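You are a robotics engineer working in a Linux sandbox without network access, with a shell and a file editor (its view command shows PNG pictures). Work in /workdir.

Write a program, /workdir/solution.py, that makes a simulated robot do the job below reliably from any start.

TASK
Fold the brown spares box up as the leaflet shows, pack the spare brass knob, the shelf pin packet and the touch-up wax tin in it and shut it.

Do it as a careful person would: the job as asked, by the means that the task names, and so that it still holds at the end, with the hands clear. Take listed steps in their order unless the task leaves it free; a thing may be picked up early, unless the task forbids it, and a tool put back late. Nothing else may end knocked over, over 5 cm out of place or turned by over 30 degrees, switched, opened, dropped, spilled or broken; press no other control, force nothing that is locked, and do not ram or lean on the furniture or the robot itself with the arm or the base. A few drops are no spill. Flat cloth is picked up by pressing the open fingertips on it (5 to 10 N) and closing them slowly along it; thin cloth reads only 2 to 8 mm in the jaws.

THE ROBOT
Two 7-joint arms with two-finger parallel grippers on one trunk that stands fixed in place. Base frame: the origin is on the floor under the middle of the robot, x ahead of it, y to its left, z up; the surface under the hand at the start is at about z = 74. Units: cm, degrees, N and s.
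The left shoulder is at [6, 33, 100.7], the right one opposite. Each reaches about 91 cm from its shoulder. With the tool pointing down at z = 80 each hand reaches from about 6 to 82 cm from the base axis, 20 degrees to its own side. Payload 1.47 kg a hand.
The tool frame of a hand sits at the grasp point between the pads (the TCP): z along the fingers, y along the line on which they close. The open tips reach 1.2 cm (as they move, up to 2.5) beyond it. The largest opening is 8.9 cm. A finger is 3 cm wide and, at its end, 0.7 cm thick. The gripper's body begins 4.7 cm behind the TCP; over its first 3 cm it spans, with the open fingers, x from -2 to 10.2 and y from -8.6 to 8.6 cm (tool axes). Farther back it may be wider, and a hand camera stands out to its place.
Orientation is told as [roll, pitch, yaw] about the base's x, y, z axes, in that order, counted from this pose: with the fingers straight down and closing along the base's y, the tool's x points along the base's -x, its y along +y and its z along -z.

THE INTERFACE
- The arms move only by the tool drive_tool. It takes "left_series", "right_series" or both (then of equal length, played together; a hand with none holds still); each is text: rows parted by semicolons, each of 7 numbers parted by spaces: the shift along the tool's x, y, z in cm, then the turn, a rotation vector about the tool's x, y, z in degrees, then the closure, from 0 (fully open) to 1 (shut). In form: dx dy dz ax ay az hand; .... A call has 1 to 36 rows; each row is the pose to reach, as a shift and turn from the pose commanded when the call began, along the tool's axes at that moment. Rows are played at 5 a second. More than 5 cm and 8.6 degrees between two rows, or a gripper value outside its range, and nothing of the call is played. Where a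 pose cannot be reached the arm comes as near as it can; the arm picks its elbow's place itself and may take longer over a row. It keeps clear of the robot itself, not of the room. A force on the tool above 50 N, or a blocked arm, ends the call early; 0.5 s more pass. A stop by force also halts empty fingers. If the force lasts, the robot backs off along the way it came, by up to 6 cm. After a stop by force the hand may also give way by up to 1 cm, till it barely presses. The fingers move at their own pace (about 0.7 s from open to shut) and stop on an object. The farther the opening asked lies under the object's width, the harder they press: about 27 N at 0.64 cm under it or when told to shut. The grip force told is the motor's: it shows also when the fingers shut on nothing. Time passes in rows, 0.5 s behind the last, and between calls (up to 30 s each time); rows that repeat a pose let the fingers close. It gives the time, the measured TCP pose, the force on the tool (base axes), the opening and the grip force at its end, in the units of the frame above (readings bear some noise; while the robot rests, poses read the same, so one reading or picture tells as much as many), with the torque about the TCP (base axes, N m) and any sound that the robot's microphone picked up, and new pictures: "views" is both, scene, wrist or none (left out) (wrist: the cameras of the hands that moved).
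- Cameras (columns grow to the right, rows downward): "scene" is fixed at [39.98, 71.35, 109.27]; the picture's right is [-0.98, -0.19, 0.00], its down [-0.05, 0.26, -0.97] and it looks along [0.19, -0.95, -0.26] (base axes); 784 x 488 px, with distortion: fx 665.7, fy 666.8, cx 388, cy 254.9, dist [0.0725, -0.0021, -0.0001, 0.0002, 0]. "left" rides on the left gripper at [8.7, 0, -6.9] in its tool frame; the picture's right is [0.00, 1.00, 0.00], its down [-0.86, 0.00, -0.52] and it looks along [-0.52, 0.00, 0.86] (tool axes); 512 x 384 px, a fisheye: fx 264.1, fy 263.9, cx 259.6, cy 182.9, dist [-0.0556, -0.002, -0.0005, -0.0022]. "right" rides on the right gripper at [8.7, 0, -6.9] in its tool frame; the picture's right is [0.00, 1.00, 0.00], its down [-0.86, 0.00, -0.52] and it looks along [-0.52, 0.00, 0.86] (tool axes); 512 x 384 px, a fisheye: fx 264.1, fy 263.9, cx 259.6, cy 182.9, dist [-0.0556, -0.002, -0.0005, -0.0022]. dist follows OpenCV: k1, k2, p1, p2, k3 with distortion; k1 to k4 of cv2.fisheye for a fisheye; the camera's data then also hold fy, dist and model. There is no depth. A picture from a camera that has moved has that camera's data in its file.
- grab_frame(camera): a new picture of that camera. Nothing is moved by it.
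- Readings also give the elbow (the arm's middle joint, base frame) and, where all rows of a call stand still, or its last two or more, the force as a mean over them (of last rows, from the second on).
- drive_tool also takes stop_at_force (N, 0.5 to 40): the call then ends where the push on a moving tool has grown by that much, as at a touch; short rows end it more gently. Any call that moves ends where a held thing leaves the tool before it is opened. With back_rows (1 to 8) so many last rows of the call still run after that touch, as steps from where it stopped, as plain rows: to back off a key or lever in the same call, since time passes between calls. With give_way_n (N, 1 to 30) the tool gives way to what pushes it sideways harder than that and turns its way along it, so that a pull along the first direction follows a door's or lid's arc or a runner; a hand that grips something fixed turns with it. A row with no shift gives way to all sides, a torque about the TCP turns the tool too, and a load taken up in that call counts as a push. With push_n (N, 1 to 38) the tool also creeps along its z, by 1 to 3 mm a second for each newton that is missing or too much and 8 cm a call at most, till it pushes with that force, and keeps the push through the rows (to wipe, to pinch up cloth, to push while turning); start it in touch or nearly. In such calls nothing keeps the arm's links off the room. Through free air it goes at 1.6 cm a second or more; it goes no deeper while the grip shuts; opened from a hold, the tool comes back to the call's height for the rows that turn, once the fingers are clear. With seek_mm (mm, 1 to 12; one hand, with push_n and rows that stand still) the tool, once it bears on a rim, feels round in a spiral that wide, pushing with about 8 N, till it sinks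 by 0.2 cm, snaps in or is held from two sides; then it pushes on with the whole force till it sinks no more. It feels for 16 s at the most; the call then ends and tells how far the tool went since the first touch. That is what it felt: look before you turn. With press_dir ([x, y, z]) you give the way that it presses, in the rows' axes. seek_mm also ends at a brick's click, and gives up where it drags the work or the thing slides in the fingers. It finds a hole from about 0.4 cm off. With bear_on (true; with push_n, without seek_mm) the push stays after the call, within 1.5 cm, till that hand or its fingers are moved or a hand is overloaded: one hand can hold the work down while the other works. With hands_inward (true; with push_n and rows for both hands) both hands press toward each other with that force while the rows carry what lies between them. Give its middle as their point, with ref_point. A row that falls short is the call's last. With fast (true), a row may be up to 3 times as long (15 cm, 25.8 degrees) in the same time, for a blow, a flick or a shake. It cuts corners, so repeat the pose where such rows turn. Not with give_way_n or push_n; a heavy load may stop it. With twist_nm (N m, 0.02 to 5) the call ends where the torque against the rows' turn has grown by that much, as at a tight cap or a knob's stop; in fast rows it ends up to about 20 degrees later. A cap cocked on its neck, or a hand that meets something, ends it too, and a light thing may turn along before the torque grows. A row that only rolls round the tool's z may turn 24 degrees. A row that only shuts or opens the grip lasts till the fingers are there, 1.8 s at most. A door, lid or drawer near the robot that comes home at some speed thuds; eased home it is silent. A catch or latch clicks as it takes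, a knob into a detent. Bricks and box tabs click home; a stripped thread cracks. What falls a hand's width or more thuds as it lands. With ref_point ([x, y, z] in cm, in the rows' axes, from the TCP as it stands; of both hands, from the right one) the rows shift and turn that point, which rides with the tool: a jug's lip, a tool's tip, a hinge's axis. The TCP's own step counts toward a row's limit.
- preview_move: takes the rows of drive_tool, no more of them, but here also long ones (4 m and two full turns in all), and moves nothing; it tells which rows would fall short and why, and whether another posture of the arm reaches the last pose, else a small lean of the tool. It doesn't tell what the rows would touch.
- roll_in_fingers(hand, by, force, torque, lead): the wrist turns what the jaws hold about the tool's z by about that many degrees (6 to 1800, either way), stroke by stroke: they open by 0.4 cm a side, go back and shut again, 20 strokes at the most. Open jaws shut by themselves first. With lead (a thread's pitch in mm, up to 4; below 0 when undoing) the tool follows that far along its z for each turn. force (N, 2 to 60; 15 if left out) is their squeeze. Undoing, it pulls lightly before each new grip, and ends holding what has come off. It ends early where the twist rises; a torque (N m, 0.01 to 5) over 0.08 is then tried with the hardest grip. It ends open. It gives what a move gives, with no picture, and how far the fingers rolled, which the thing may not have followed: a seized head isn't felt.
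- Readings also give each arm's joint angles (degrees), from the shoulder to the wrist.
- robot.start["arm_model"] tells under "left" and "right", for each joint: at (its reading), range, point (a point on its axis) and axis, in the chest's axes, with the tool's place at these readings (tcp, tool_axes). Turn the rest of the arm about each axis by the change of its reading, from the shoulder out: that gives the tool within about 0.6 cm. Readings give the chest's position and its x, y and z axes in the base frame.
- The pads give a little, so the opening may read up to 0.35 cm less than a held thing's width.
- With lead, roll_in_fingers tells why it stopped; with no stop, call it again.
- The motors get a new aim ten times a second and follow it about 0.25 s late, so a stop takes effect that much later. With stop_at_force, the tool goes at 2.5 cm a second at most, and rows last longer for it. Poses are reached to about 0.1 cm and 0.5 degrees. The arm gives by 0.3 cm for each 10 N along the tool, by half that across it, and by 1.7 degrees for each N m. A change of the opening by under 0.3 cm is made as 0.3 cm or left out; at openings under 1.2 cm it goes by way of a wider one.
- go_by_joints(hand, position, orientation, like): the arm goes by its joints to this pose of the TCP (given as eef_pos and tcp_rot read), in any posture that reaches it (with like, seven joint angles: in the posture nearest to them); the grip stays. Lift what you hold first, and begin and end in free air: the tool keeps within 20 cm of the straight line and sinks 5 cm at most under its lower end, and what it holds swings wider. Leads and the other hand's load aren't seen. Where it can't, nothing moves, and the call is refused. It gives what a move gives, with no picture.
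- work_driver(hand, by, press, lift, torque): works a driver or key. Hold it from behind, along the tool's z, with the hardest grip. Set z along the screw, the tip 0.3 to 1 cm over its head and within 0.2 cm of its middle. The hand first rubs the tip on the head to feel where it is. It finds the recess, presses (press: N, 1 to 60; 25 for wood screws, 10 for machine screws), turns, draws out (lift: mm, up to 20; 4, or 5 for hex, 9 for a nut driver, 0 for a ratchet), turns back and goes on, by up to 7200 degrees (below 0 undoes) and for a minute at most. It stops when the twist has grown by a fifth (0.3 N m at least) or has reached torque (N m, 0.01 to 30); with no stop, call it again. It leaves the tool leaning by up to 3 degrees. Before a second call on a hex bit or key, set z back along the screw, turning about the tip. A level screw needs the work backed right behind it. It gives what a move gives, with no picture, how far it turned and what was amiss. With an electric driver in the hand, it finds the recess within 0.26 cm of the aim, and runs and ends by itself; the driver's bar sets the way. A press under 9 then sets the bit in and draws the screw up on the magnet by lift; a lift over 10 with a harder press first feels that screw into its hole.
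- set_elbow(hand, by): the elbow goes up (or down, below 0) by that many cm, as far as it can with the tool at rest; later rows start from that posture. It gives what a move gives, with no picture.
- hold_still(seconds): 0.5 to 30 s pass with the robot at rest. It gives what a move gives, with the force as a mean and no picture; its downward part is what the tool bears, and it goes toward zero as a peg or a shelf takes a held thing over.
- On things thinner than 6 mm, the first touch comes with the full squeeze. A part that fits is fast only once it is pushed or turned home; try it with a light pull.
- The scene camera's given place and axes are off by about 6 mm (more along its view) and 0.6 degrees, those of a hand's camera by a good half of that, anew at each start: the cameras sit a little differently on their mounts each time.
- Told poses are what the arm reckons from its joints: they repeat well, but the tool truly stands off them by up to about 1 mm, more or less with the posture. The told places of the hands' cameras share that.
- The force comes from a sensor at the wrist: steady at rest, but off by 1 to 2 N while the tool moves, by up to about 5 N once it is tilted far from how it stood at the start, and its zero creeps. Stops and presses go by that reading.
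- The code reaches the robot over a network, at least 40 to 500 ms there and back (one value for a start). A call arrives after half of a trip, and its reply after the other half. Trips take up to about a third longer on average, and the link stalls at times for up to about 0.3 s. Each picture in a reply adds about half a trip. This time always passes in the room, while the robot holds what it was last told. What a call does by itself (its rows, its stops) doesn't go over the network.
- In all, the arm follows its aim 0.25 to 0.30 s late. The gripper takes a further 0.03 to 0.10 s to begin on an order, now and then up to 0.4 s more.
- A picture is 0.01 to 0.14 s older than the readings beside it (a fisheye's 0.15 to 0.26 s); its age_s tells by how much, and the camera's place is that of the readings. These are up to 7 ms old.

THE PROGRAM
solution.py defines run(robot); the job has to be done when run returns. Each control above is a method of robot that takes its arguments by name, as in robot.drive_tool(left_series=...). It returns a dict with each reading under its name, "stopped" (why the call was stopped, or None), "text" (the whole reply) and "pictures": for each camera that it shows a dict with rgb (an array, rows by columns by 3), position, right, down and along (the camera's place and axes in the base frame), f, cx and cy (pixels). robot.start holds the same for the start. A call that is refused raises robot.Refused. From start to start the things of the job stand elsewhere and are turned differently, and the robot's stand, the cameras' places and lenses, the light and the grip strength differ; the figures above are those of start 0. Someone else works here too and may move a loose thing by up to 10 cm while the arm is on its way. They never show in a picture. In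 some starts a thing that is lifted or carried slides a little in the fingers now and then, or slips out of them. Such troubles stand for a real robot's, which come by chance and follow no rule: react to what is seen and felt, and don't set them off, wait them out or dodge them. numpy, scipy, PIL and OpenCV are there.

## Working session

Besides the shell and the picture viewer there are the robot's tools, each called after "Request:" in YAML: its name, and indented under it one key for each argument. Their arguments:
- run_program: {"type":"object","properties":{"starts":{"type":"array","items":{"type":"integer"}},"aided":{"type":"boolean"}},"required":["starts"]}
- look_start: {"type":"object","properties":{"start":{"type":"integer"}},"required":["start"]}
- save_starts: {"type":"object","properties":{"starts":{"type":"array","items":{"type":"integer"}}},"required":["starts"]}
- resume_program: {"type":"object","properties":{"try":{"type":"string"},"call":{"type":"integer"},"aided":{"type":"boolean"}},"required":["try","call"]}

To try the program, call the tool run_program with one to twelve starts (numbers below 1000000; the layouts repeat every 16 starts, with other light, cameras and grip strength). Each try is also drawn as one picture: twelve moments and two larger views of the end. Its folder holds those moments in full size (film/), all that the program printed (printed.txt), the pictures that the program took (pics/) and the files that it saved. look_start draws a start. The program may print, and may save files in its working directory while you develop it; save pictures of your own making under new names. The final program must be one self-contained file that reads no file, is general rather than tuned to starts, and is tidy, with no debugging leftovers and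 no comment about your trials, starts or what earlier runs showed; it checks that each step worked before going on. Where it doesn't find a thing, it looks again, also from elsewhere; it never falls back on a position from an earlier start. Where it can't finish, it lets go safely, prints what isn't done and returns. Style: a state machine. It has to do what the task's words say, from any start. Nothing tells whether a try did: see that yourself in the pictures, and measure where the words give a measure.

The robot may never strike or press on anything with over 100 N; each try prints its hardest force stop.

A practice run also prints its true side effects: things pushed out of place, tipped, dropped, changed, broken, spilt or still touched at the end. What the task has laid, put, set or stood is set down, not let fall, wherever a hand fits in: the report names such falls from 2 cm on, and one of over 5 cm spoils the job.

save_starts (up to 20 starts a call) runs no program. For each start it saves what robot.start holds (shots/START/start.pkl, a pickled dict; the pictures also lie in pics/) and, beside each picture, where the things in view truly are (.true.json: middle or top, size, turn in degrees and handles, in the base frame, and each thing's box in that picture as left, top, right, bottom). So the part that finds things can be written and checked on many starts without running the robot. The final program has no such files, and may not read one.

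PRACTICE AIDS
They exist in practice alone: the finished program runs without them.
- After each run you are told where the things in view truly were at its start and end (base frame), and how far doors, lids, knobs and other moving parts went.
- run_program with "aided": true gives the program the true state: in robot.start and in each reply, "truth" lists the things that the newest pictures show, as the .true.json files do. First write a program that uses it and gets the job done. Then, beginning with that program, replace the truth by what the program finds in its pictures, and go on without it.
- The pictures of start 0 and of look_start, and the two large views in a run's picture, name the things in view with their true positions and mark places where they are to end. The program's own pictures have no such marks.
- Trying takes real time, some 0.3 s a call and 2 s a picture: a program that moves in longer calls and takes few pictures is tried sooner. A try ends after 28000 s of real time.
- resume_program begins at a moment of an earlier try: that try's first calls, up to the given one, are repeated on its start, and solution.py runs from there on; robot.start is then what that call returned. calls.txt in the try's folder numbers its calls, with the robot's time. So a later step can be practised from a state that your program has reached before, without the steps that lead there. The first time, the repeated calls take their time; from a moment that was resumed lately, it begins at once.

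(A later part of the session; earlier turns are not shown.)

```bash
cd /workdir && cat src/2_arms.py src/3_box.py
```

```text
# ---------------------------------------------------------------- the arms

class Arms:
    """Turns lists of poses into drive_tool rows, and keeps track of what was commanded."""

    LOWEST_YAW = {'left': -45, 'right': -315}       # each wrist turns one round from here
    GIVE = np.array([0.018, 0.018, 0.035])          # cm per N along the tool's axes

    def __init__(self, robot):
        self.robot = robot
        self.reply = robot.start
        self.aim = {hand: self.measured(hand) for hand in HANDS}
        self.zero = {hand: np.zeros(3) for hand in HANDS}
        self.clicks = 0

    def measured(self, hand):
        R = Rotation.from_euler('xyz', self.reply[hand + '_tcp_rot'], degrees=True).as_matrix()
        return Pose(np.array(self.reply[hand + '_eef_pos']), R @ TOOL_DOWN,
                    self.reply[hand + '_finger_gap'])

    def force(self, hand):
        return np.array(self.reply[hand + '_ft_force']) - self.zero[hand]

    def tip(self, hand, finger=0, dx=0):
        p, R, gap = self.measured(hand)
        return p + R @ [dx, finger * gap / 2, tip_length(gap)]

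    def shifted(self, hand, by, gap=None):
        p, R, held = self.aim[hand]
        return Pose(p + by, R, held if gap is None else gap)

    def swing_and_yaw(self, hand, R):
        """Splits an attitude into the tool's tilt and its yaw within the wrist's range."""
        axis = np.cross(-Z, R[:, 2])
        size = np.linalg.norm(axis)
        swing = axis / max(size, 1e-9) * np.arctan2(size, -R[2, 2])
        flat = Rotation.from_rotvec(-swing).as_matrix() @ R @ TOOL_DOWN
        yaw, low = np.degrees(np.arctan2(flat[1, 0], flat[0, 0])), self.LOWEST_YAW[hand]
        return np.array([*np.degrees(swing[:2]), (yaw - low) % 360 + low])

    def rows(self, hand, way, step, turn_step):
        """Fills in the poses between those of a way."""
        def attitude_of(a):
            swing = Rotation.from_rotvec([a[0], a[1], 0], degrees=True).as_matrix()
            return swing @ turn(Z, a[2]) @ TOOL_DOWN

        rows, last = [], self.aim[hand]
        for pose in [way] if isinstance(way, Pose) else way:
            a, b = self.swing_and_yaw(hand, last.R), self.swing_and_yaw(hand, pose.R)
            spin = np.linalg.norm((b - a)[:2]) + abs((b - a)[2])
            n = int(max(1, np.ceil(np.linalg.norm(pose.p - last.p) / step), np.ceil(spin / turn_step)))
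            rows += [Pose(last.p + t * (pose.p - last.p), attitude_of(a + t * (b - a)),
                          last.gap + t * (pose.gap - last.gap)) for t in np.arange(1, n + 1) / n]
            last = pose
        return rows

    def series(self, hand, rows):
        p0, R0, _ = self.aim[hand]
        closure = lambda gap: np.interp(gap, [0, 0.8, 2.21, 4.4, 6.69, OPEN], [1, 0.9, 0.75, 0.5, 0.25, 0])
        numbers = ([*R0.T @ (p - p0), *Rotation.from_matrix(R0.T @ R).as_rotvec(degrees=True), closure(gap)]
                   for p, R, gap in rows)
        return ';'.join(' '.join(f'{v:.4f}' for v in row) for row in numbers)

    def drive(self, ways, step=3.5, turn_step=8.0, **options):
        """Plays a way (a pose or a list of poses) for each hand named; tells why it was stopped."""
        ways = {hand: self.rows(hand, way, step, turn_step) for hand, way in ways.items()}
        count = max(map(len, ways.values()))
        ways = {hand: rows + rows[-1:] * (count - len(rows)) for hand, rows in ways.items()}
        first = 0
        while first < count:
            end = min(count, first + 36)
            while any(angle_between(self.aim[hand].R, pose.R) > 165
                      for hand in ways for pose in ways[hand][first:end]):
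                end -= 1
            series = {hand + '_series': self.series(hand, ways[hand][first:end]) for hand in ways}
            self.reply = self.robot.drive_tool(**series, views='none', **options)
            self.clicks += self.reply['text'].count('click')
            stopped = self.reply['stopped']
            for hand in ways:
                last = ways[hand][end - 1]
                self.aim[hand] = self.measured(hand)._replace(gap=last.gap) if stopped else last
            if stopped and 'left the tool' in stopped:
                first += max(1, int(stopped.split('row ')[1].split()[0].strip(':,')) - 1)
            elif stopped:
                return stopped
            else:
                first = end
        return None

    def work(self, ways, **options):
        """A move in touch with the card, which has to run to its end."""
        stopped = self.drive(ways, **options)
        if stopped:
            raise Setback(f'a move was stopped: {stopped}')

    def travel(self, ways, **options):
        """A move that ends in free air, where the aim and the force's zero are taken anew."""
        self.work(ways, **options)
        for hand in ways:
            self.settle(hand)

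    def settle(self, hand):
        self.aim[hand] = self.measured(hand)._replace(gap=self.aim[hand].gap)
        self.zero[hand] = np.array(self.reply[hand + '_ft_force'])

    def press(self, hand, direction, force, way=None, rows=5, **options):
        """Keeps up a push along a direction, on the spot or along a way."""
        aim = self.aim[hand]
        self.work({hand: way or [aim] * rows}, push_n=force,
                  press_dir=list(aim.R.T @ unit(direction)), **options)
        p, R, _ = self.measured(hand)
        self.aim[hand] = self.aim[hand]._replace(p=p - R @ (self.GIVE * (R.T @ self.force(hand))))

    def bear_down(self, hand, force):
        """Leaves a hand pressing straight down, without the side force that its give brings."""
        self.press(hand, -Z, 0.4 * force, bear_on=True)
        for gain in (0.068, 0.045):
            relief = self.shifted(hand, gain * self.force(hand) * [1, 1, 0])
            self.press(hand, -Z, force, [relief] * 5, bear_on=True)

    def rise(self, hand, height, gap=None):
        lift = max(0.1, TABLE_Z + height - self.tip(hand)[2])
        self.travel({hand: self.shifted(hand, lift * Z, gap)})

    def repose(self, hand, pose, like):
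        rpy = Rotation.from_matrix(pose.R @ TOOL_DOWN).as_euler('xyz', degrees=True)
        self.reply = self.robot.go_by_joints(hand=hand, position=pose.p.tolist(),
                                             orientation=rpy.tolist(), like=like)
        self.settle(hand)

    def wait(self, seconds):
        self.reply = self.robot.hold_still(seconds=seconds)


# ---------------------------------------------------------------- the box and the spares

CARD = 0.3
SIDE_HINGE, SIDE_EDGE, EAR_HINGE, EAR_END = 8.15, 12.97, 6.82, -12.67
FRONT_HINGE, TOP_HINGE, INNER_HINGE, FRONT_EDGE = -7.17, -11.98, -12.65, -17.25
BACK_HINGE, LID_HINGE, FLAP_HINGE, FLAP_EDGE, WING_HINGE = 7.16, 11.96, 25.25, 29.15, 7.67
LID_LENGTH = FLAP_HINGE - LID_HINGE
WALL_TOP = 5.11
NEAR, FAR, FRONT, BACK = 1, -1, -1, 1


def side_name(sx):
    return ('near' if sx == NEAR else 'far') + ' side'


def ear_name(sx, sy):
    return ('near' if sx == NEAR else 'far') + (' back' if sy == BACK else ' front') + ' ear'


def wing_name(sx):
    return ('near' if sx == NEAR else 'far') + ' wing'


def front_point(wall, beta, along, top=None):
    """Y and Z of a point on the inner wall's outer face, `along` from its crease. The front wall
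    stands at `wall`; the wall top and the inner wall are bent from it by `beta` together."""
    top = min(90, 0.65 * beta) if top is None else top
    y, z = FRONT_HINGE, CARD / 2
    for length, angle in ((FRONT_HINGE - TOP_HINGE, wall), (TOP_HINGE - INNER_HINGE, wall + top),
                          (along, wall + beta)):
        y, z = y - length * cos(angle), z + length * sin(angle)
    return y - CARD / 2 * sin(wall + beta), z - CARD / 2 * cos(wall + beta)


def lid_axes(back, lid):
    """The middle of the lid's hinge, the direction along the lid, and its inner face's normal."""
    wall, slope = LID_HINGE - BACK_HINGE, back + lid
    return (np.array([0, BACK_HINGE + wall * cos(back), CARD / 2 + wall * sin(back)]),
            np.array([0, cos(slope), sin(slope)]), np.array([0, -sin(slope), cos(slope)]))


Spare = namedtuple('Spare', 'width length height spot hand_yaw')
SPARES = {
    'spare brass knob': Spare(3.0, 3.0, 2.8, (0.2, -2.9), 90),
    'shelf pin packet': Spare(3.4, 5.0, 1.8, (3.8, 1.2), 180),
    'touch-up wax tin': Spare(4.5, 4.5, 1.9, (-3.9, 0.5), 180),
}
DISH_FLOOR = 0.4
```

```bash
cd /workdir && cat src/5_job.py
```

```text
# ---------------------------------------------------------------- the job

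class Job:
    """A state machine: each state does one step, checks it, and returns the next state."""

    TRIES = 4
    POSTURE = [-10, 35, 35, 110, -10, 50, -140]     # elbow over the arm, clear of the joints' ends

    def __init__(self, robot):
        self.arms = Arms(robot)
        self.eyes = Eyes(robot)
        self.box = None
        self.fold = Counter()
        self.grip = None
        self.packed = set()

    # ---- helpers

    def move(self, hand, way, **options):
        self.arms.travel({hand: way}, **options)

    def work(self, hand, way, **options):
        self.arms.work({hand: way}, **options)

    def push(self, hand, direction, force, way=None, **options):
        self.arms.press(hand, self.box.axes @ direction, force, way, **options)

    def tip(self, hand, finger=0, dx=0):
        return self.box.from_base(self.arms.tip(hand, finger, dx))

    def force(self, hand):
        return self.arms.force(hand) @ self.box.axes

    def see(self, *panels, hands=HANDS):
        """Finds the box anew, and the angles of these panels."""
        self.box = self.eyes.fit_box(hands, self.box, self.fold, panels)

    def expect(self, panel, low, high=180):
        if not low <= self.fold[panel] <= high:
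            raise Setback(f'the {panel} stands at {self.fold[panel]:.0f} degrees')

    def feel_table(self, poses):
        """Lowers fingertips to just under the table's level; tells at what heights they stay."""
        self.arms.work(poses, step=0.3)
        return {hand: self.tip(hand)[2] for hand in poses}

    def hold(self, hand, y, R, gap=0):
        """One hand keeps the box down on the table."""
        if self.grip == (hand, y):
            return
        self.let_go()
        tilt = np.hypot(R[2, 0], R[2, 1])
        self.move(hand, self.box.pose([0, y, 12], R, gap))
        self.move(hand, self.box.pose([0, y, CARD + 0.5 + tilt * (FINGER_HALF if gap else SHUT_HALF)], R, gap), step=2)
        self.arms.bear_down(hand, 25)
        self.grip = (hand, y)

    def let_go(self):
        if self.grip:
            hand, self.grip = self.grip[0], None
            self.arms.rise(hand, 13)
            self.park(hand)

    def park(self, hand, R=None, gap=None):
        """Takes a hand up and out to its own side of the box."""
        aim = self.arms.aim[hand]
        spot = [0, -22, 15] if hand == 'left' else [0, 24, 26 if self.fold['back wall'] > 20 else 15]
        way = [self.box.pose(spot, self.box.axes.T @ aim.R, aim.gap)]
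        if R is not None:
            way.append(self.box.pose(spot, R, aim.gap if gap is None else gap))
        self.move(hand, way)

    # ---- finding the blank and bringing it within reach of both hands

    def survey(self):
        for hand, y in (('left', 22), ('right', -22)):
            self.move(hand, Pose(np.array([42, y, TABLE_Z + 28]), TOOL_DOWN, OPEN))
            self.arms.repose(hand, self.arms.aim[hand], self.POSTURE)
        self.box = self.eyes.find_blank()
        return 'slide_blank'

    def slide_blank(self):
        """Takes the flat blank between both hands by its ends and slides it to the work place."""
        goal, ends = self.eyes.plan_slide(self.box)
        sides = {'left': FRONT, 'right': BACK}

        def at(box, off, heights):
            return {hand: box.pose([ends[hand][0], ends[hand][1] + sy * (SHUT_HALF + off), heights[hand]], attitude(180))
                    for hand, sy in sides.items()}

        def both(z):
            return dict.fromkeys(HANDS, z)

        self.arms.travel(at(self.box, 1, both(16)))
        self.see()
        self.arms.travel(at(self.box, 1, both(0.7)))
        level = {hand: z + 0.08 for hand, z in self.feel_table(at(self.box, 1, both(-0.2))).items()}
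        off = -0.2
        self.arms.work(at(self.box, 0.9, level))
        self.arms.work(at(self.box, off, level), step=0.3)
        start = np.array([self.box.x, self.box.y, self.box.yaw])
        change = np.array([goal.x, goal.y, goal.yaw]) - start
        legs = int(np.ceil((np.hypot(*change[:2]) + 0.45 * abs(change[2])) / 6))
        for leg in range(legs):
            squeeze = (self.force('right')[1] - self.force('left')[1]) / 2
            self.log('slide', off, level['left'], level['right'], self.force('left'), self.force('right'))
            off -= np.clip((5.5 - squeeze) / 20, -0.15, 0.2)
            stations = [at(Frame(*start + t * change), off, level) for t in (leg + np.linspace(0, 1, 9)) / legs]
            self.arms.work({hand: [station[hand] for station in stations] for hand in HANDS})
            self.box = Frame(*start + (leg + 1) / legs * change)
        self.log('carried', self.force('left'), self.force('right'))
        self.arms.work(at(goal, 0.8, both(0.3)), step=0.4)
        self.arms.travel(at(goal, 1, both(16)))
        self.see()
        if np.hypot(self.box.x - goal.x, self.box.y - goal.y) > 2 or abs(self.box.yaw - goal.yaw) > 4:
            raise Setback('the blank did not follow the hands')
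        return 'calibrate'

    def calibrate(self):
        """Shows the flat blank to each hand's camera from several sides."""
        views = []
        for hand, sign in (('left', 1), ('right', -1)):
            for tip, yaw, lean in (([3, 2 - 4 * sign, 17], 180, 10), ([0, 2 - 3 * sign, 11], 90, 20), ([-1, 2, 12], 20, 0)):
                self.move(hand, self.box.pose(tip, attitude(sign * yaw, sign * lean), OPEN))
                views.append(self.eyes.view(hand))
            self.move(hand, self.box.pose([10 * sign, -16 * sign, 15], attitude(20 * sign, 20 * sign)))
        self.box = self.eyes.calibrate(views, self.box)
        return 'start_sides'

    # ---- leaflet step 2: the side walls

    def start_sides(self):
        """Squeezes the blank across its side walls while lifting their edges, so that both rise."""
        sides = {'left': NEAR, 'right': FAR}
        length = SIDE_EDGE - SIDE_HINGE
        trim = {hand: np.zeros(3) for hand in HANDS}
        level = dict.fromkeys(HANDS, SHUT_HALF * sin(25))

        def at(x, z):
            return {hand: self.box.pose([sx * (x + FINGER_HALF), 0, level[hand] + z] + trim[hand], attitude(0, 25 * sx))
                    for hand, sx in sides.items()}

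        def steer(angle):
            squeeze = (self.force('left')[0] - self.force('right')[0]) / 2
            lack = np.clip((26 * cos(angle) - squeeze) / 18, -0.6, 0.6)
            for hand, sx in sides.items():
                tip, up = self.tip(hand) - level[hand] * Z, self.force(hand)[2]
                trim[hand] += [-sx * lack, -0.7 * tip[1], 0.8 * (length * sin(angle) - tip[2])]
                if tip[2] < 0.05 and up > 3:
                    trim[hand][2] += (up - 3) / 30
            self.log('steer', angle, self.force('left'), self.force('right'), self.tip('left'), self.tip('right'))
            return squeeze

        self.arms.travel(at(SIDE_EDGE + 1, 12))
        self.see()
        self.arms.travel(at(SIDE_EDGE + 0.7, 0.8))
        level.update(self.feel_table(at(SIDE_EDGE + 0.7, -0.2)))
        self.log('level', level['left'], level['right'])
        for _ in range(4):
            self.arms.work(at(SIDE_EDGE - 0.3, 0), step=0.3)
            steer(0)
        for angle in (4, 8, 13, 18, 24, 31, 38):
            self.arms.work(at(SIDE_HINGE + length * cos(angle) - 0.3, length * sin(angle)), step=0.25)
            if steer(angle) < 8:
                break
        else:
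            self.arms.wait(3)
        trim = {hand: np.zeros(3) for hand in HANDS}
        self.arms.work(at(SIDE_EDGE + 0.8, 2.6), step=0.8)
        self.arms.travel(at(SIDE_EDGE + 1, 13))
        names = [side_name(sx) for sx in (NEAR, FAR)]
        for name in names:
            self.fold[name] = 18
        self.see(*names)
        for name in names:
            self.expect(name, 7)
        self.arms.travel({hand: self.box.pose([6 * sx, -18 * sx, 15], attitude(45 * sx, 20 * sx)) for hand, sx in sides.items()})
        return 'fold_sides'

    def look_from_left(self, *panels):
        self.move('left', self.box.pose([0, -6, 13], attitude(90, 20), OPEN))
        self.see(*panels)

    def fold_sides(self):
        """Bends each side wall well past upright, so that it springs back to about upright."""
        self.hold('right', 10, attitude(-30, -25))
        self.look_from_left()
        for sx in (NEAR, FAR):
            if self.fold[side_name(sx)] < 70:
                self.bend_side(sx)
                self.fold[side_name(sx)] = 81
                self.look_from_left(side_name(sx))
                self.expect(side_name(sx), 70)
        return 'fold_front_ears'

    def bend_side(self, sx):
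        R = attitude(90, 20)
        finger, low = finger_toward(R, sx * X), FINGER_HALF * sin(20)

        def at(x, z):
            return self.box.pose([sx * x, -3, z + low], R, OPEN, finger)

        def on_wall(a):
            if a < 85:
                return at(SIDE_HINGE + length * cos(a) + 0.15 * sin(a), length * sin(a) - overlap(a))
            return at(SIDE_HINGE + 3.8 * cos(a) + 0.15 * sin(a), 0.15 + 3.8 * sin(a) - 0.15 * cos(a))

        def overlap(a):
            return np.interp(a, [30, 60], [min(1.4, length * sin(rest) - 0.1), 1.4])

        length, rest = SIDE_EDGE - SIDE_HINGE, min(self.fold[side_name(sx)], 45)
        start = length * sin(rest) - overlap(rest)
        self.move('left', at(SIDE_EDGE + 0.6, 7))
        self.move('left', at(SIDE_EDGE + 0.6, start + 0.3), step=2)
        self.work('left', [on_wall(rest)] + [on_wall(a)._replace(p=on_wall(a).p - self.box.axes @ (sx * bite * X))
                                             for a, bite in ((rest, 0.35), (rest + 8, 0.35), (rest + 16, 0.2))], step=0.3)
        self.work('left', [on_wall(a) for a in np.linspace(rest + 24, 132, 12)], step=1)
        self.push('left', [-0.35 * sx, 0, -0.94], 10, rows=25)
        self.log('side', self.force('left'), self.tip('left', finger), truth=1)
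        self.move('left', [on_wall(a) for a in np.linspace(132, 65, 6)] + [at(11, 7)], step=1.5)

    # ---- leaflet step 3: the four ears

    def fold_front_ears(self):
        self.hold('right', 10, attitude(-30, -25))
        self.fold_ears('left', FRONT, attitude(90, 20), self.look_from_left)
        self.park('left', attitude(180, 25), 0)
        return 'fold_back_ears'

    def look_from_right(self, *panels):
        self.move('right', self.box.pose([0, 9, 13], attitude(-90, -20), OPEN))
        self.see(*panels)

    def fold_back_ears(self):
        self.hold('left', -10, attitude(180, 25))
        self.fold_ears('right', BACK, attitude(-90, -20), self.look_from_right)
        self.park('right', attitude(180, -22), 0)
        return 'raise_front'

    def fold_ears(self, hand, sy, R, look):
        look()
        for sx in (NEAR, FAR):
            name = ear_name(sx, sy)
            if self.fold[name] < 76:
                self.bend_ear(hand, sx, sy, R)
                self.fold[name] = 87
                look(name, side_name(sx))
                self.expect(name, 76, 110)

    def bend_ear(self, hand, sx, sy, R):
        """One finger sweeps the ear round, then the jaws pinch it toward its side wall."""
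        inner = finger_toward(R, -sx * X)
        reach, most = (4.0, 148) if sy == FRONT else (3.7, 153)

        def at(x, y, z, gap, finger=inner):
            return self.box.pose([sx * x, sy * y, z], R, gap, finger)

        def on_ear(a):
            x = SIDE_HINGE + 0.05 - reach * sin(a) + 0.15 * cos(a) + np.interp(a, [60, 90], [1.2, 0])
            outer = np.interp(a, [60, 105, 120], [14, 10.5, 8.4])
            return at(x, EAR_HINGE + reach * cos(a) + 0.15 * sin(a) + FINGER_HALF, 2, min(OPEN, outer - x))

        beside = EAR_HINGE + reach + FINGER_HALF
        self.move(hand, at(12, beside, 7.5, 2.5))
        self.move(hand, at(12, beside, 2, 2.5), step=2)
        self.work(hand, [on_ear(a) for a in [*np.linspace(0, 105, 9), *np.linspace(108, most, 9)]], step=1)
        self.arms.wait(5)
        self.log('ear', self.force(hand), truth=1)
        y = EAR_HINGE + reach * cos(most) + FINGER_HALF + 0.1
        self.move(hand, [at(8.2, y, 2, 7.5, -inner), at(8.2, y, 4, 7.5, -inner), at(9.6, y, 7.5, OPEN, -inner)], step=1)

    # ---- leaflet steps 4 and 5: the front wall, rolled over the ears and locked

    def edge_pose(self, sy, y, z, lean):
        """The narrow face of the shut fingers against the blank's front or back end."""
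        return self.box.pose([0, y, z], attitude(-90 * sy, -lean * sy), dx=FINGER_HALF)

    def lift_edge(self, hand, sy, hinge, edge, force):
        """Presses on a cut edge that lies on the table, and lifts it by friction."""
        length = abs(edge - hinge)

        def on_arc(z, lean):
            return self.edge_pose(sy, hinge + sy * np.sqrt(length ** 2 - z ** 2), level + z, lean)

        self.move(hand, self.edge_pose(sy, edge + sy, 10, 0))
        self.move(hand, self.edge_pose(sy, edge + sy, 0.6, 0))
        level = self.feel_table({hand: self.edge_pose(sy, edge + sy, -0.2, 0)})[hand]
        self.work(hand, [self.edge_pose(sy, edge + sy, level, 0), on_arc(0, 0)], step=0.3)
        self.push(hand, -sy * Y, force)
        self.log('edge', self.force(hand), self.tip(hand, dx=FINGER_HALF))
        for first, last in (((0, 0), (1, 10)), ((1, 10), (2.1, 35))):
            offset = (self.arms.aim[hand].p - on_arc(*first).p) * [1, 1, 0]
            way = [on_arc(*point) for point in np.linspace(first, last, 7)[1:]]
            self.push(hand, -sy * Y, force, [pose._replace(p=pose.p + offset) for pose in way])
            self.log('edge', self.force(hand), self.tip(hand, dx=FINGER_HALF))

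    def raise_front(self):
        def under(a):
            r = np.interp(a, [12, 15, 25, 45, 70, 90], [10, 9, 8.3, 8.2, 8.4, 8.6])
            return self.edge_pose(FRONT, FRONT_HINGE - r * cos(a) - 0.15 * sin(a), 0.15 + r * sin(a),
                                  np.interp(a, [12, 15], [40, 48]))

        def over(beta):
            return self.edge_pose(FRONT, *front_point(94, beta, 3.7), 42)

        def look(*panels):
            self.move('left', self.box.pose([0, -15, 14], attitude(90, 15), OPEN))
            self.see(*panels)

        self.hold('right', 2.5, attitude(180, -22))
        look()
        self.lift_edge('left', FRONT, FRONT_HINGE, FRONT_EDGE, 6)
        self.work('left', [under(a) for a in [*np.linspace(13, 16, 4), *np.linspace(22, 88, 10)]], step=0.7, turn_step=4)
        self.work('left', [over(beta) for beta in (10, 22, 34, 45)], step=0.6)
        self.arms.wait(5)
        self.move('left', [over(15), under(80), under(65), self.edge_pose(FRONT, -16, 8, 35)], step=1.5)
        self.fold['front wall'], self.fold['wall top'] = 52, 16
        look('front wall', 'wall top')
        self.expect('front wall', 35)
        self.park('left', attitude(180, 32), 0)
        return 'roll_front'

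    def hold_back_ears(self):
        """The right fingers stand on the two back ears, which keeps both side walls upright."""
< truncated lines 326-374 >
        """Presses on the wall top till the inner wall's two tabs click into their slots."""
        self.arms.rise('right', 11)
        self.grip = None
        self.move('right', self.box.pose([0, 8, 13], attitude(90, -20), OPEN))
        self.move('left', self.box.pose([0, -6.7, 10], attitude(180)))
        self.see()
        self.move('left', self.box.pose([0, -6.7, WALL_TOP + 0.5], attitude(180)))
        clicks = self.arms.clicks
        for force in (8, 18, 28, 36):
            self.push('left', -Z, force, rows=8)
            self.log('lock', force, self.force('left'), self.tip('left'), self.arms.clicks - clicks)
            if self.arms.clicks - clicks >= 2 and force > 20:
                break
        self.arms.rise('left', 12)
        if self.arms.clicks - clicks < 2:
            raise Setback('the tabs did not click home')
        for name in ('front wall', 'wall top', 'inner wall', side_name(NEAR), side_name(FAR)):
            self.fold[name] = 90
        self.see()
        self.park('right', attitude(-90), 0)
        return 'raise_back'

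    # ---- leaflet steps 6 and 7: the back wall, the lid's wings and its flap

    def hold_tray(self):
        self.hold('left', -1, attitude(90, 26), 7)

    def look_at_lid(self, *panels):
        self.move('right', self.box.pose([0, 20, 24], attitude(-90, -15), OPEN))
        self.see(*panels)

    def raise_back(self):
        def under(a):
            r = np.interp(a, [6, 8, 13, 30, 60], [21.7, 20.7, 19.5, 17.5, 16])
            return self.edge_pose(BACK, BACK_HINGE + r * cos(a) + 0.15 * sin(a), 0.15 + r * sin(a),
                                  np.interp(a, [6, 8], [40, 48]))

        self.hold_tray()
        self.move('right', self.box.pose([0, 22, 14], attitude(-90), OPEN))
        self.see()
        self.lift_edge('right', BACK, BACK_HINGE, FLAP_EDGE, 5)
        self.work('right', [under(a) for a in [*np.linspace(6.3, 8, 6), *np.linspace(11, 98, 22)]], step=1.2, turn_step=4)
        self.arms.wait(5)
        self.work('right', [under(a) for a in np.linspace(98, 50, 8)], step=2)
        self.move('right', [self.edge_pose(BACK, 25, 13, 48), self.edge_pose(BACK, 27, 24, 40)])
        self.fold['back wall'] = 45
        self.look_at_lid('back wall', 'lid')
        self.expect('back wall', 30)
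        return 'crease_wings'

    def crease_wings(self):
        self.hold_tray()
        for sx in (FAR, NEAR):
            name = wing_name(sx)
            if self.fold[name] < 40:
                self.twist_wing(sx)
                self.fold[name] = 55
                self.look_at_lid('back wall', name)
                self.expect(name, 40)
        return 'crease_flap'

    def twist_wing(self, sx):
        """Takes a wing by its faces and turns it about its crease."""
        hinge, along, inward = lid_axes(self.fold['back wall'] + self.fold['lid'] + 9, 3)

        def at(a, gap, back=0.0, slant=17):
            out = cos(a) * sx * X + sin(a) * inward
            R = tool_axes(sx * (sin(slant) * along - cos(slant) * out), -(cos(slant) * along + sin(slant) * out))
            return self.box.pose(hinge + sx * WING_HINGE * X + (9.4 + back) * along + 2.4 * out, R)._replace(gap=gap)

        self.move('right', [at(0, OPEN, 9, 0), at(0, OPEN, 3)])
        self.move('right', at(0, OPEN))
        self.work('right', [at(0, gap) for gap in (7, 5, 3, 1.5, 0, 0)] + [at(a, 0) for a in np.linspace(5, 105, 21)])
        self.log('wing', self.force('right'), self.arms.measured('right').gap, truth=1)
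        self.move('right', [at(a, 0) for a in np.linspace(98, 55, 7)] + [at(55, 3)] * 2 + [at(55, 3, 4), at(40, 3, 10, 0)])

    def crease_flap(self):
        rest = self.fold['back wall'] + self.fold['lid'] + 2

        def at(wall, a, gap, back=0.0):
            hinge, along, inward = lid_axes(wall, 3)
            out = cos(a) * along + sin(a) * inward
            R = tool_axes(sin(15) * out - cos(15) * X, -cos(15) * out - sin(15) * X)
            return self.box.pose(hinge + LID_LENGTH * along + (1.2 + back) * out, R)._replace(gap=gap)

        self.hold_tray()
        self.move('right', at(rest + 7, 0, OPEN, 5))
        self.move('right', at(rest, 0, OPEN))
        self.work('right', [at(rest, 0, gap) for gap in (7, 5, 3, 1.5, 0, 0)]
                  + [at(rest - 0.1 * a, a, 0) for a in np.linspace(5, 98, 21)])
        self.log('flap', self.force('right'), self.arms.measured('right').gap, truth=1)
        self.move('right', [at(rest, a, 0) for a in np.linspace(92, 55, 7)] + [at(rest, 55, 3)] * 2 + [at(rest, 55, 3, 7)])
        self.fold['lid flap'] = 48
        self.look_at_lid('back wall', 'lid flap')
        self.expect('lid flap', 30)
        self.move('right', self.box.pose([0, 30, 26], attitude(-90, -25), OPEN))
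        self.let_go()
        return 'pack'

    # ---- packing

    def pack(self):
        for name in SPARES:
            while name not in self.packed:
                level = self.pick(name)
                self.set_down(name, level)
        self.park('left', attitude(45, 28), 0)
        return 'close_wings'

    def grasp_attitude(self, name, place, yaw):
        """The tool's axes for taking a spare: straight down where the arm reaches that far."""
        spare = SPARES[name]
        away = np.degrees(np.arctan2(*(place - SHOULDER['left'])[1::-1]))
        for nod in (0, 12, 24, 36):
            if spare.width < spare.length:
                headings = yaw + np.array([0, 180])
            else:
                headings = np.array([away]) if nod else self.eyes.clear_heading(name) + np.array([0, 180])
            heading = min(headings, key=lambda h: abs(wrap(h - away + (0 if nod else 45))))
            R = turn(Z, heading) @ attitude(0, 0, -nod)
            if wrist_reach('left', place - 2 * R[:, 2], R) < 62:
                break
        return R

    def pick(self, name):
        """Takes a spare up; tells whether it is held upright under the hand."""
        spare, arms = SPARES[name], self.arms
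        opening = min(OPEN, spare.width + 3)
        place, yaw = self.eyes.last_seen[name]
        for height in (11, 4.5):
            R = self.grasp_attitude(name, place, yaw)
            here = Frame(*place[:2], 0)
            self.move('left', here.pose(height * Z - 3 * (height > 5) * R[:, 2] * [1, 1, 0], R, opening))
            place, yaw = self.eyes.find_spare(name)
        R, here = self.grasp_attitude(name, place, yaw), Frame(*place[:2], 0)
        low = DISH_FLOOR + 0.15 + FINGER_HALF * abs(R[2, 0])
        self.move('left', here.pose(4 * Z, R, opening))
        self.work('left', here.pose(low * Z, R, opening), step=1)
        closing = [here.pose(low * Z, R, gap) for gap in np.linspace(opening, spare.width, 5)[1:]]
        self.work('left', closing + [closing[-1]._replace(gap=spare.width - 0.7)] * 3)
        self.log('grip', name, arms.measured('left').gap, arms.reply['left_gripper_force'], self.force('left'))
        self.work('left', arms.shifted('left', 2 * Z), step=0.7)
        self.check_held(name)
        return R[2, 2] < -0.99

    def check_held(self, name):
        gap = self.arms.measured('left').gap
        if abs(gap - SPARES[name].width) > 0.55 or self.arms.reply['left_gripper_force'] < 5:
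            raise Setback(f'the {name} is not in the fingers')

    def set_down(self, name, level):
        """Carries a spare low over the table into the box; one held at a slant is first put down
        in front of the box, to be taken again from above."""
        spare, arms = SPARES[name], self.arms
        held = arms.aim['left']
        R = attitude(spare.hand_yaw) if level else self.box.axes.T @ held.R
        spot, floor = (spare.spot, CARD) if level else ((0, -14), 0)
        low = floor + 0.15 + FINGER_HALF * abs(R[2, 0])

        def at(z, gap=held.gap):
            return self.box.pose([*spot, low + z], R, spare.width)._replace(gap=gap)

        height = WALL_TOP + 0.9 if level else 4
        above = held._replace(p=np.array([*held.p[:2], at(height).p[2]]))
        self.move('left', [above, at(height)], step=2.5)
        self.check_held(name)
        self.work('left', at(1.5), step=1)
        arms.drive({'left': at(-0.15)}, step=0.15, stop_at_force=3)
        self.log('set', self.tip('left'), self.force('left'), arms.measured('left').gap)
        self.work('left', [arms.shifted('left', 0 * Z, gap) for gap in spare.width + np.array([0, 0.6, 1.2, 1.5])])
        arms.rise('left', 11)
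        place, _ = self.eyes.find_spare(name)
        if np.all(np.abs(self.box.from_base(place)[:2]) < [6.8, 5.3]):
            self.packed.add(name)

    # ---- leaflet step 8: shutting the lid

    def lid_hand(self, back, lid, along, slope, gap=OPEN, off=0.0):
        """The right hand with one fingertip on the lid's back and the other beside the far wing."""
        hinge, u, inward = lid_axes(back, lid)
        roll = np.degrees(np.arcsin(2.5 / (gap + 0.2)))
        R = tool_axes(np.array([0, cos(slope), -sin(slope)]),
                      cos(roll) * np.array([0, -sin(slope), -cos(slope)]) + sin(roll) * X)
        finger = finger_toward(R, X)
        return self.box.pose(hinge + along * u - (CARD / 2 + off) * inward - 2.2 * X, R, gap, finger,
                             -FINGER_HALF, 0.2 * finger)

    def close_wings(self):
        """Brings the lid over the tray, and lowers it with both wings pressed inside the side walls."""
        def stop_hand(x, y, z):
            R = attitude(0, 28)
            return self.box.pose([x, y, z], R, dy=SHUT_HALF * finger_toward(R, Y))

        def wing_hand(slope, x):
            hinge, along, inward = lid_axes(90, 90 - slope)
            return self.box.pose(hinge + 8.5 * along + 2 * inward + x * X, attitude(0, 25, 12), dx=-FINGER_HALF)

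        self.move('left', stop_hand(-2, -10, 12))
        self.see('back wall')
        rest = self.fold['back wall'] + self.fold['lid']
        self.move('left', stop_hand(-2, -8.5, 4.5))
        self.work('left', stop_hand(-2, -7.4, 4.5), step=0.4)
        self.move('right', [self.lid_hand(rest + 11, 0, 24, 35, off=3), self.lid_hand(rest - 2, 0, 18, 50, off=3),
                            self.lid_hand(rest - 2, 0, 11.8, 50, off=2)])
        self.work('right', [self.lid_hand(rest + (90 - rest) * t, 11 * t, 11.8 - 0.9 * t, 50)
                            for t in np.linspace(0, 1, 8)], step=1.2)
        self.work('right', [self.lid_hand(90, lid, along, min(50, 90 - lid))
                            for lid, along in np.linspace((11, 10.9), (44, 10), 8)], step=0.8)
        self.log('over', self.force('left'), self.force('right'), truth=1)
        self.work('left', stop_hand(-2, -9.5, 4.5), step=0.5)
        self.move('left', [stop_hand(10, -12, 8), wing_hand(46, 12)])
        self.log('beside', self.force('left'), self.force('right'), truth=1)
        self.arms.work({'left': [wing_hand(46, x) for x in np.linspace(11, 7.55, 8)],
                        'right': [self.lid_hand(90, 44, 10, 46, gap) for gap in np.linspace(OPEN, 5.7, 8)]})
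        self.log('tucked', self.force('left'), self.force('right'), truth=1)
        slopes = np.linspace(44, 25, 12)
        self.arms.work({'left': [wing_hand(a, 7.55) for a in slopes],
                        'right': [self.lid_hand(90, 90 - a, 10, a, 5.7) for a in slopes]})
        self.log('down', self.force('left'), self.force('right'), truth=1)
        self.arms.work({'left': [wing_hand(25, x) for x in np.linspace(8, 11, 6)],
                        'right': [self.lid_hand(90, 65, 10, 25, gap) for gap in np.linspace(6.1, OPEN, 6)]})
        self.arms.travel({'left': self.arms.shifted('left', self.box.axes @ [0, -5, 8]),
                          'right': self.arms.shifted('right', self.box.axes @ [0, 4, 6])})
        self.fold['back wall'], self.fold['lid'] = 90, 60
        for sx in (NEAR, FAR):
            self.fold[wing_name(sx)] = 87
        self.move('left', self.box.pose([0, -15, 15], attitude(90, 30), OPEN))
        self.see('lid', 'lid flap')
        self.expect('lid', 52)
        return 'tuck_flap'

    def tuck_flap(self):
        """Bends the flap in and lowers the lid, while the right fingers back the box."""
        def backing(y, z):
            return self.box.pose([0, y, z], attitude(90, -28), 7, dx=-FINGER_HALF)

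        def straddle(slope, flap, off=0.0, lift=0.0):
            hinge, along, inward = lid_axes(90, 90 - slope)
            down, inside = cos(flap) * along + sin(flap) * inward, cos(flap) * inward - sin(flap) * along
            on_lid = hinge + 10.3 * along - (CARD / 2 + lift) * inward
            on_flap = hinge + LID_LENGTH * along + 2.4 * down - CARD / 2 * inside
            span = on_lid - on_flap
            R = tool_axes(-X, np.cross(unit(span), X))
            finger = finger_toward(R, -span)
            return self.box.pose(on_flap + (0.15 - off) * R[:, 2], R, np.linalg.norm(span) - 0.2, finger, dy=0.1 * finger)

        slope, flap = 90 - self.fold['lid'], self.fold['lid flap'] - 3
        self.move('right', backing(11, 12))
        self.move('right', backing(9.5, 4.2))
        self.work('right', backing(BACK_HINGE + 0.05, 4.2), step=0.4)
        self.move('left', straddle(slope, flap, 4, 1.5))
        self.move('left', straddle(slope, flap, 0.5, 1.5))
        self.work('left', [straddle(slope - 4 * t, flap + (107 - flap) * t, 0, 1.5 * (1 - t))
                           for t in np.linspace(0, 1, 12)], step=0.6)
        self.log('folded', self.force('left'), self.force('right'), truth=1)
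        self.work('left', [straddle(a, 107) for a in np.linspace(slope - 4, 13, 10)], step=0.6)
        self.log('in', self.force('left'), self.force('right'), truth=1)
        self.work('left', [straddle(13, 85), straddle(13, 85, 4)], step=1)
        self.move('left', self.box.pose([0, -5.8, 10.5], attitude(90)))
        self.work('left', self.box.pose([0, -5.8, WALL_TOP + 0.3], attitude(90)), step=0.6)
        self.push('left', -Z, 15, rows=8)
        self.log('pressed', self.force('left'), self.force('right'), self.tip('left'), truth=1)
        self.work('right', backing(9.5, 4.2), step=0.5)
        self.arms.rise('left', 12)
        self.move('right', backing(13, 14))
        self.fold['lid'] = self.fold['lid flap'] = 90
        self.move('left', self.box.pose([0, -12, 14], attitude(90, 30), OPEN))
        self.see('lid')
        self.expect('lid', 85)
        self.park('left')
        self.park('right')
        return None

    # ---- running the machine

    def retreat(self):
        """Lets go of the card and takes both hands up and aside."""
        holder = self.grip[0] if self.grip else None
        for hand in HANDS:
            if hand != holder:
                aim = self.arms.aim[hand] = self.arms.measured(hand)
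                gap = min(OPEN, aim.gap + 1.5)
                self.arms.drive({hand: [aim._replace(gap=gap), Pose(aim.p - 6 * aim.R[:, 2], aim.R, gap)]}, step=1.5)
                self.arms.settle(hand)
                self.arms.rise(hand, 14)
                self.park(hand)
```

```bash
cd /workdir && cat dev/truth_eyes.py dev/hooks.py dev/x.py
```

```text
# ---- development stand-in for the vision: the truth
import json, time
np.set_printoptions(precision=2, suppress=True)
TN={'right side':'near side','left side':'far side','right front ear':'near front ear','left front ear':'far front ear','right back ear':'near back ear','left back ear':'far back ear','right lid wing':'near wing','left lid wing':'far wing'}
AB=lambda n:''.join(w[0] for w in n.split()).upper() if n not in('far wing','front wall') else {'far wing':'FWg','front wall':'FW'}[n]
class Truth:
    def __init__(s,robot): s.robot=robot; s.T={}; s.fold={}; s.box=None; s.take(robot.start)
    def take(s,r):
        new={t['name']:t for t in r.get('truth',[]) or []}; s.T.update(new)
        for n,t in new.items():
            if 'now' in t: k=n.replace('brown spares box ',''); s.fold[TN.get(k,k)]=t['now']
        if 'brown spares box' in new:
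            b=new['brown spares box']; c=np.array(b['centre'][:2]); yaw=b['yaw']%360
            ref={'right side':(8.15,0),'left side':(-8.15,0),'front wall':(0,-7.17),'back wall':(0,7.16)}
            P=[((0,0),c)]+[(v,np.array(new['brown spares box '+k]['pivot'][:2])) for k,v in ref.items() if 'brown spares box '+k in new]
            if s.fold.get('back wall',0)<1 and 'brown spares box lid flap' in new and abs(s.fold.get('lid',0))<1: P.append(((0,25.25),np.array(new['brown spares box lid flap']['pivot'][:2])))
            a=np.array([p[0] for p in P],float); w=np.array([p[1] for p in P])
            if len(P)>=3:
                a0,w0=a-a.mean(0),w-w.mean(0); y=np.degrees(np.arctan2((a0[:,0]*w0[:,1]-a0[:,1]*w0[:,0]).sum(),(a0*w0).sum()))%360
                yaw=float(np.clip(y,yaw-0.5,yaw+0.5)); c=w.mean(0)-turn(Z,yaw)[:2,:2]@a.mean(0)
            s.box=Frame(c[0],c[1],yaw); s.tilt=b['tilt']
    def grab(s,cam):
        r=s.robot.grab_frame(camera=cam); s.take(r); return r
    def text(s): return ' '.join('%s=%d'%(AB(k),round(v)) for k,v in sorted(s.fold.items()) if abs(v)>=1.5)+' box=(%.1f %.1f %.1f)'%(s.box.x,s.box.y,s.box.yaw)
class Eyes:
    def __init__(s,robot): s.robot=robot; s.tr=Truth(robot); s.n=0; s.records=[]
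    def shot(s,kind,hands,**kw):
        pics=[s.tr.grab(h)['pictures'][h] for h in hands]
        s.n+=1
        np.savez_compressed('see%03d.npz'%s.n,**{h:p['rgb'] for h,p in zip(hands,pics)}) if SAVE else None
        s.records.append(dict(n=s.n,kind=kind,state=STATE[0],cams={h:{k:(np.asarray(v).tolist() if k!='model' else v) for k,v in p.items() if k!='rgb'} for h,p in zip(hands,pics)},box=[s.tr.box.x,s.tr.box.y,s.tr.box.yaw],fold=dict(s.tr.fold),
            things={k:v for k,v in s.tr.T.items() if not k.startswith('brown')},poses={h:[np.asarray(x).tolist() for x in JOB[0].arms.measured(h)] for h in HANDS},**kw))
        json.dump(s.records,open('see.json','w'))
    @property
    def last_seen(s): return {n:(np.array(s.tr.T[n]['centre']),s.tr.T[n]['yaw']) for n in SPARES}
    def view(s,h): s.shot('calib',[h])
    def find_blank(s): s.shot('survey',HANDS); return s.tr.box
    def calibrate(s,views,box): return s.tr.box
    def fit_box(s,hands,box,fold,panels):
        s.shot('fit',hands,prior=[box.x,box.y,box.yaw],prior_fold=dict(fold),panels=list(panels))
        for p in panels: fold[p]=s.tr.fold[p]
        JOB[0].log('  see',s.tr.text()); return s.tr.box
    def find_spare(s,n): s.shot('spare',['left'],name=n); return s.last_seen[n]
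    def clear_heading(s,n):
        L=s.last_seen; d=min((L[m][0]-L[n][0] for m in L if m!=n),key=np.linalg.norm); return np.degrees(np.arctan2(d[1],d[0]))
    def plan_slide(s,box):
        from scipy.spatial import cKDTree
        edge=EDGES[int(np.argmin([np.hypot(box.x-a,box.y-b) for a,b,_ in EDGES]))][2]
        d=s.tr.T['spares dish']; D=Frame(*d['centre'][:2],d['yaw']); pts=D.to_base([(x,y,0) for x in np.linspace(-5.5,5.5,12) for y in np.linspace(-12.5,12.5,26)])
        x=max(min(51,edge+19),edge+10)
        for y in np.arange(-6,-30,-1.):
            g=Frame(x,y,float(np.interp(x,[47,56],[188,180]))); q=g.from_base(pts)
            if not ((q[:,1]>-23.5)&(abs(q[:,0])<5)|(q[:,1]>-19.5)&(abs(q[:,0])<15)).any(): break
        q=box.from_base(pts); best=None
        for a in ((10.4,EAR_END),(0,FRONT_EDGE),(-10.4,EAR_END)):
            cl=np.hypot(np.maximum(abs(q[:,0]-a[0])-1.5,0),np.maximum(abs(q[:,1]-a[1]+1.5)-0.5,0)).min()
            sc=min(cl,2)+0.01*a[0]
            if best is None or sc>best[0]: best=(sc,a)
        a=best[1]; return g,{'left':a,'right':(float(np.clip(a[0],-4,4)),FLAP_EDGE)}
EDGES=[(60.2,-16.4,43),(45.5,-24.7,28.5),(63.5,-9.5,38),(57.3,-7,43),(59.5,-12.4,38),(53.1,1.3,33),(65,-4.3,43),(64.2,-5.4,43),(48.3,-14.8,29),(64.3,-5.3,48),(48.2,-5.3,33),(52,-18.9,38),(49.3,-12.8,34),(54.3,-2.6,28),(62.2,-2.1,43),(58.6,-8.9,43)]
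SAVE=True; STATE=['']; JOB=[None]
LOG=open('log.txt','w')
def _fmt(v):
    if isinstance(v,np.ndarray): return '('+' '.join('%.2f'%x for x in v)+')'
    return '%.2f'%v if isinstance(v,(float,np.floating)) else str(v)
def _log(self,*a,truth=0):
    t=''
    if truth and DETAIL: self.eyes.tr.grab('scene'); t=self.eyes.tr.text()
    print(*map(_fmt,a),t,file=LOG,flush=True)
Job.log=_log
DETAIL=True
class Spy:
    def __init__(s,r): s._r=r; s.n=0; s.start=r.start; s.Refused=r.Refused; s.lo={h:np.full(7,999.) for h in HANDS}; s.hi={h:np.full(7,-999.) for h in HANDS}; s.q={}
    def __getattr__(s,k):
        f=getattr(s._r,k)
        def g(**kw):
            r=f(**kw); s.n+=1
            ex=[l for l in r['text'].split('\n') if l.strip() and not l.startswith(('left_','right_','chest','clock','taken','left joints','right joints'))]
            if ex and k!='grab_frame': print('   >>',s.n,k,[e[:200] for e in ex],file=LOG,flush=True)
            for h in HANDS:
                if h+'_joint angles' in r: q=np.array(r[h+'_joint angles']); s.lo[h]=np.minimum(s.lo[h],q); s.hi[h]=np.maximum(s.hi[h],q); s.q[h]=q
            s.clock=r.get('clock',0)
            return r
        return g
def drive_states(job,robot,state,until=None):
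    JOB[0]=job; fails=Counter()
    while state and state!=until:
        STATE[0]=state; print('==',state,'call',robot.n,'t',getattr(robot,'clock',0),time.strftime('%H:%M:%S'),file=LOG,flush=True)
        try: nxt=getattr(job,state)()
        except Setback as e:
            print('FAILED',state,'call',robot.n,e); print('FAILED',e,file=LOG,flush=True); fails[state]+=1
            if fails[state]>=2 or state in('close_wings','tuck_flap','roll_front'): return
            job.retreat(); nxt=state; job.eyes.tr.grab('scene'); job.fold=Counter(job.eyes.tr.fold)
        for h in HANDS: print('   q',h,robot.lo[h].round().astype(int),robot.hi[h].round().astype(int),file=LOG,flush=True); robot.lo[h][:]=999; robot.hi[h][:]=-999
        state=nxt
    print('done',job.eyes.tr.text())
def run(robot):
    robot=Spy(robot); drive_states(Job(robot),robot,'survey')
```

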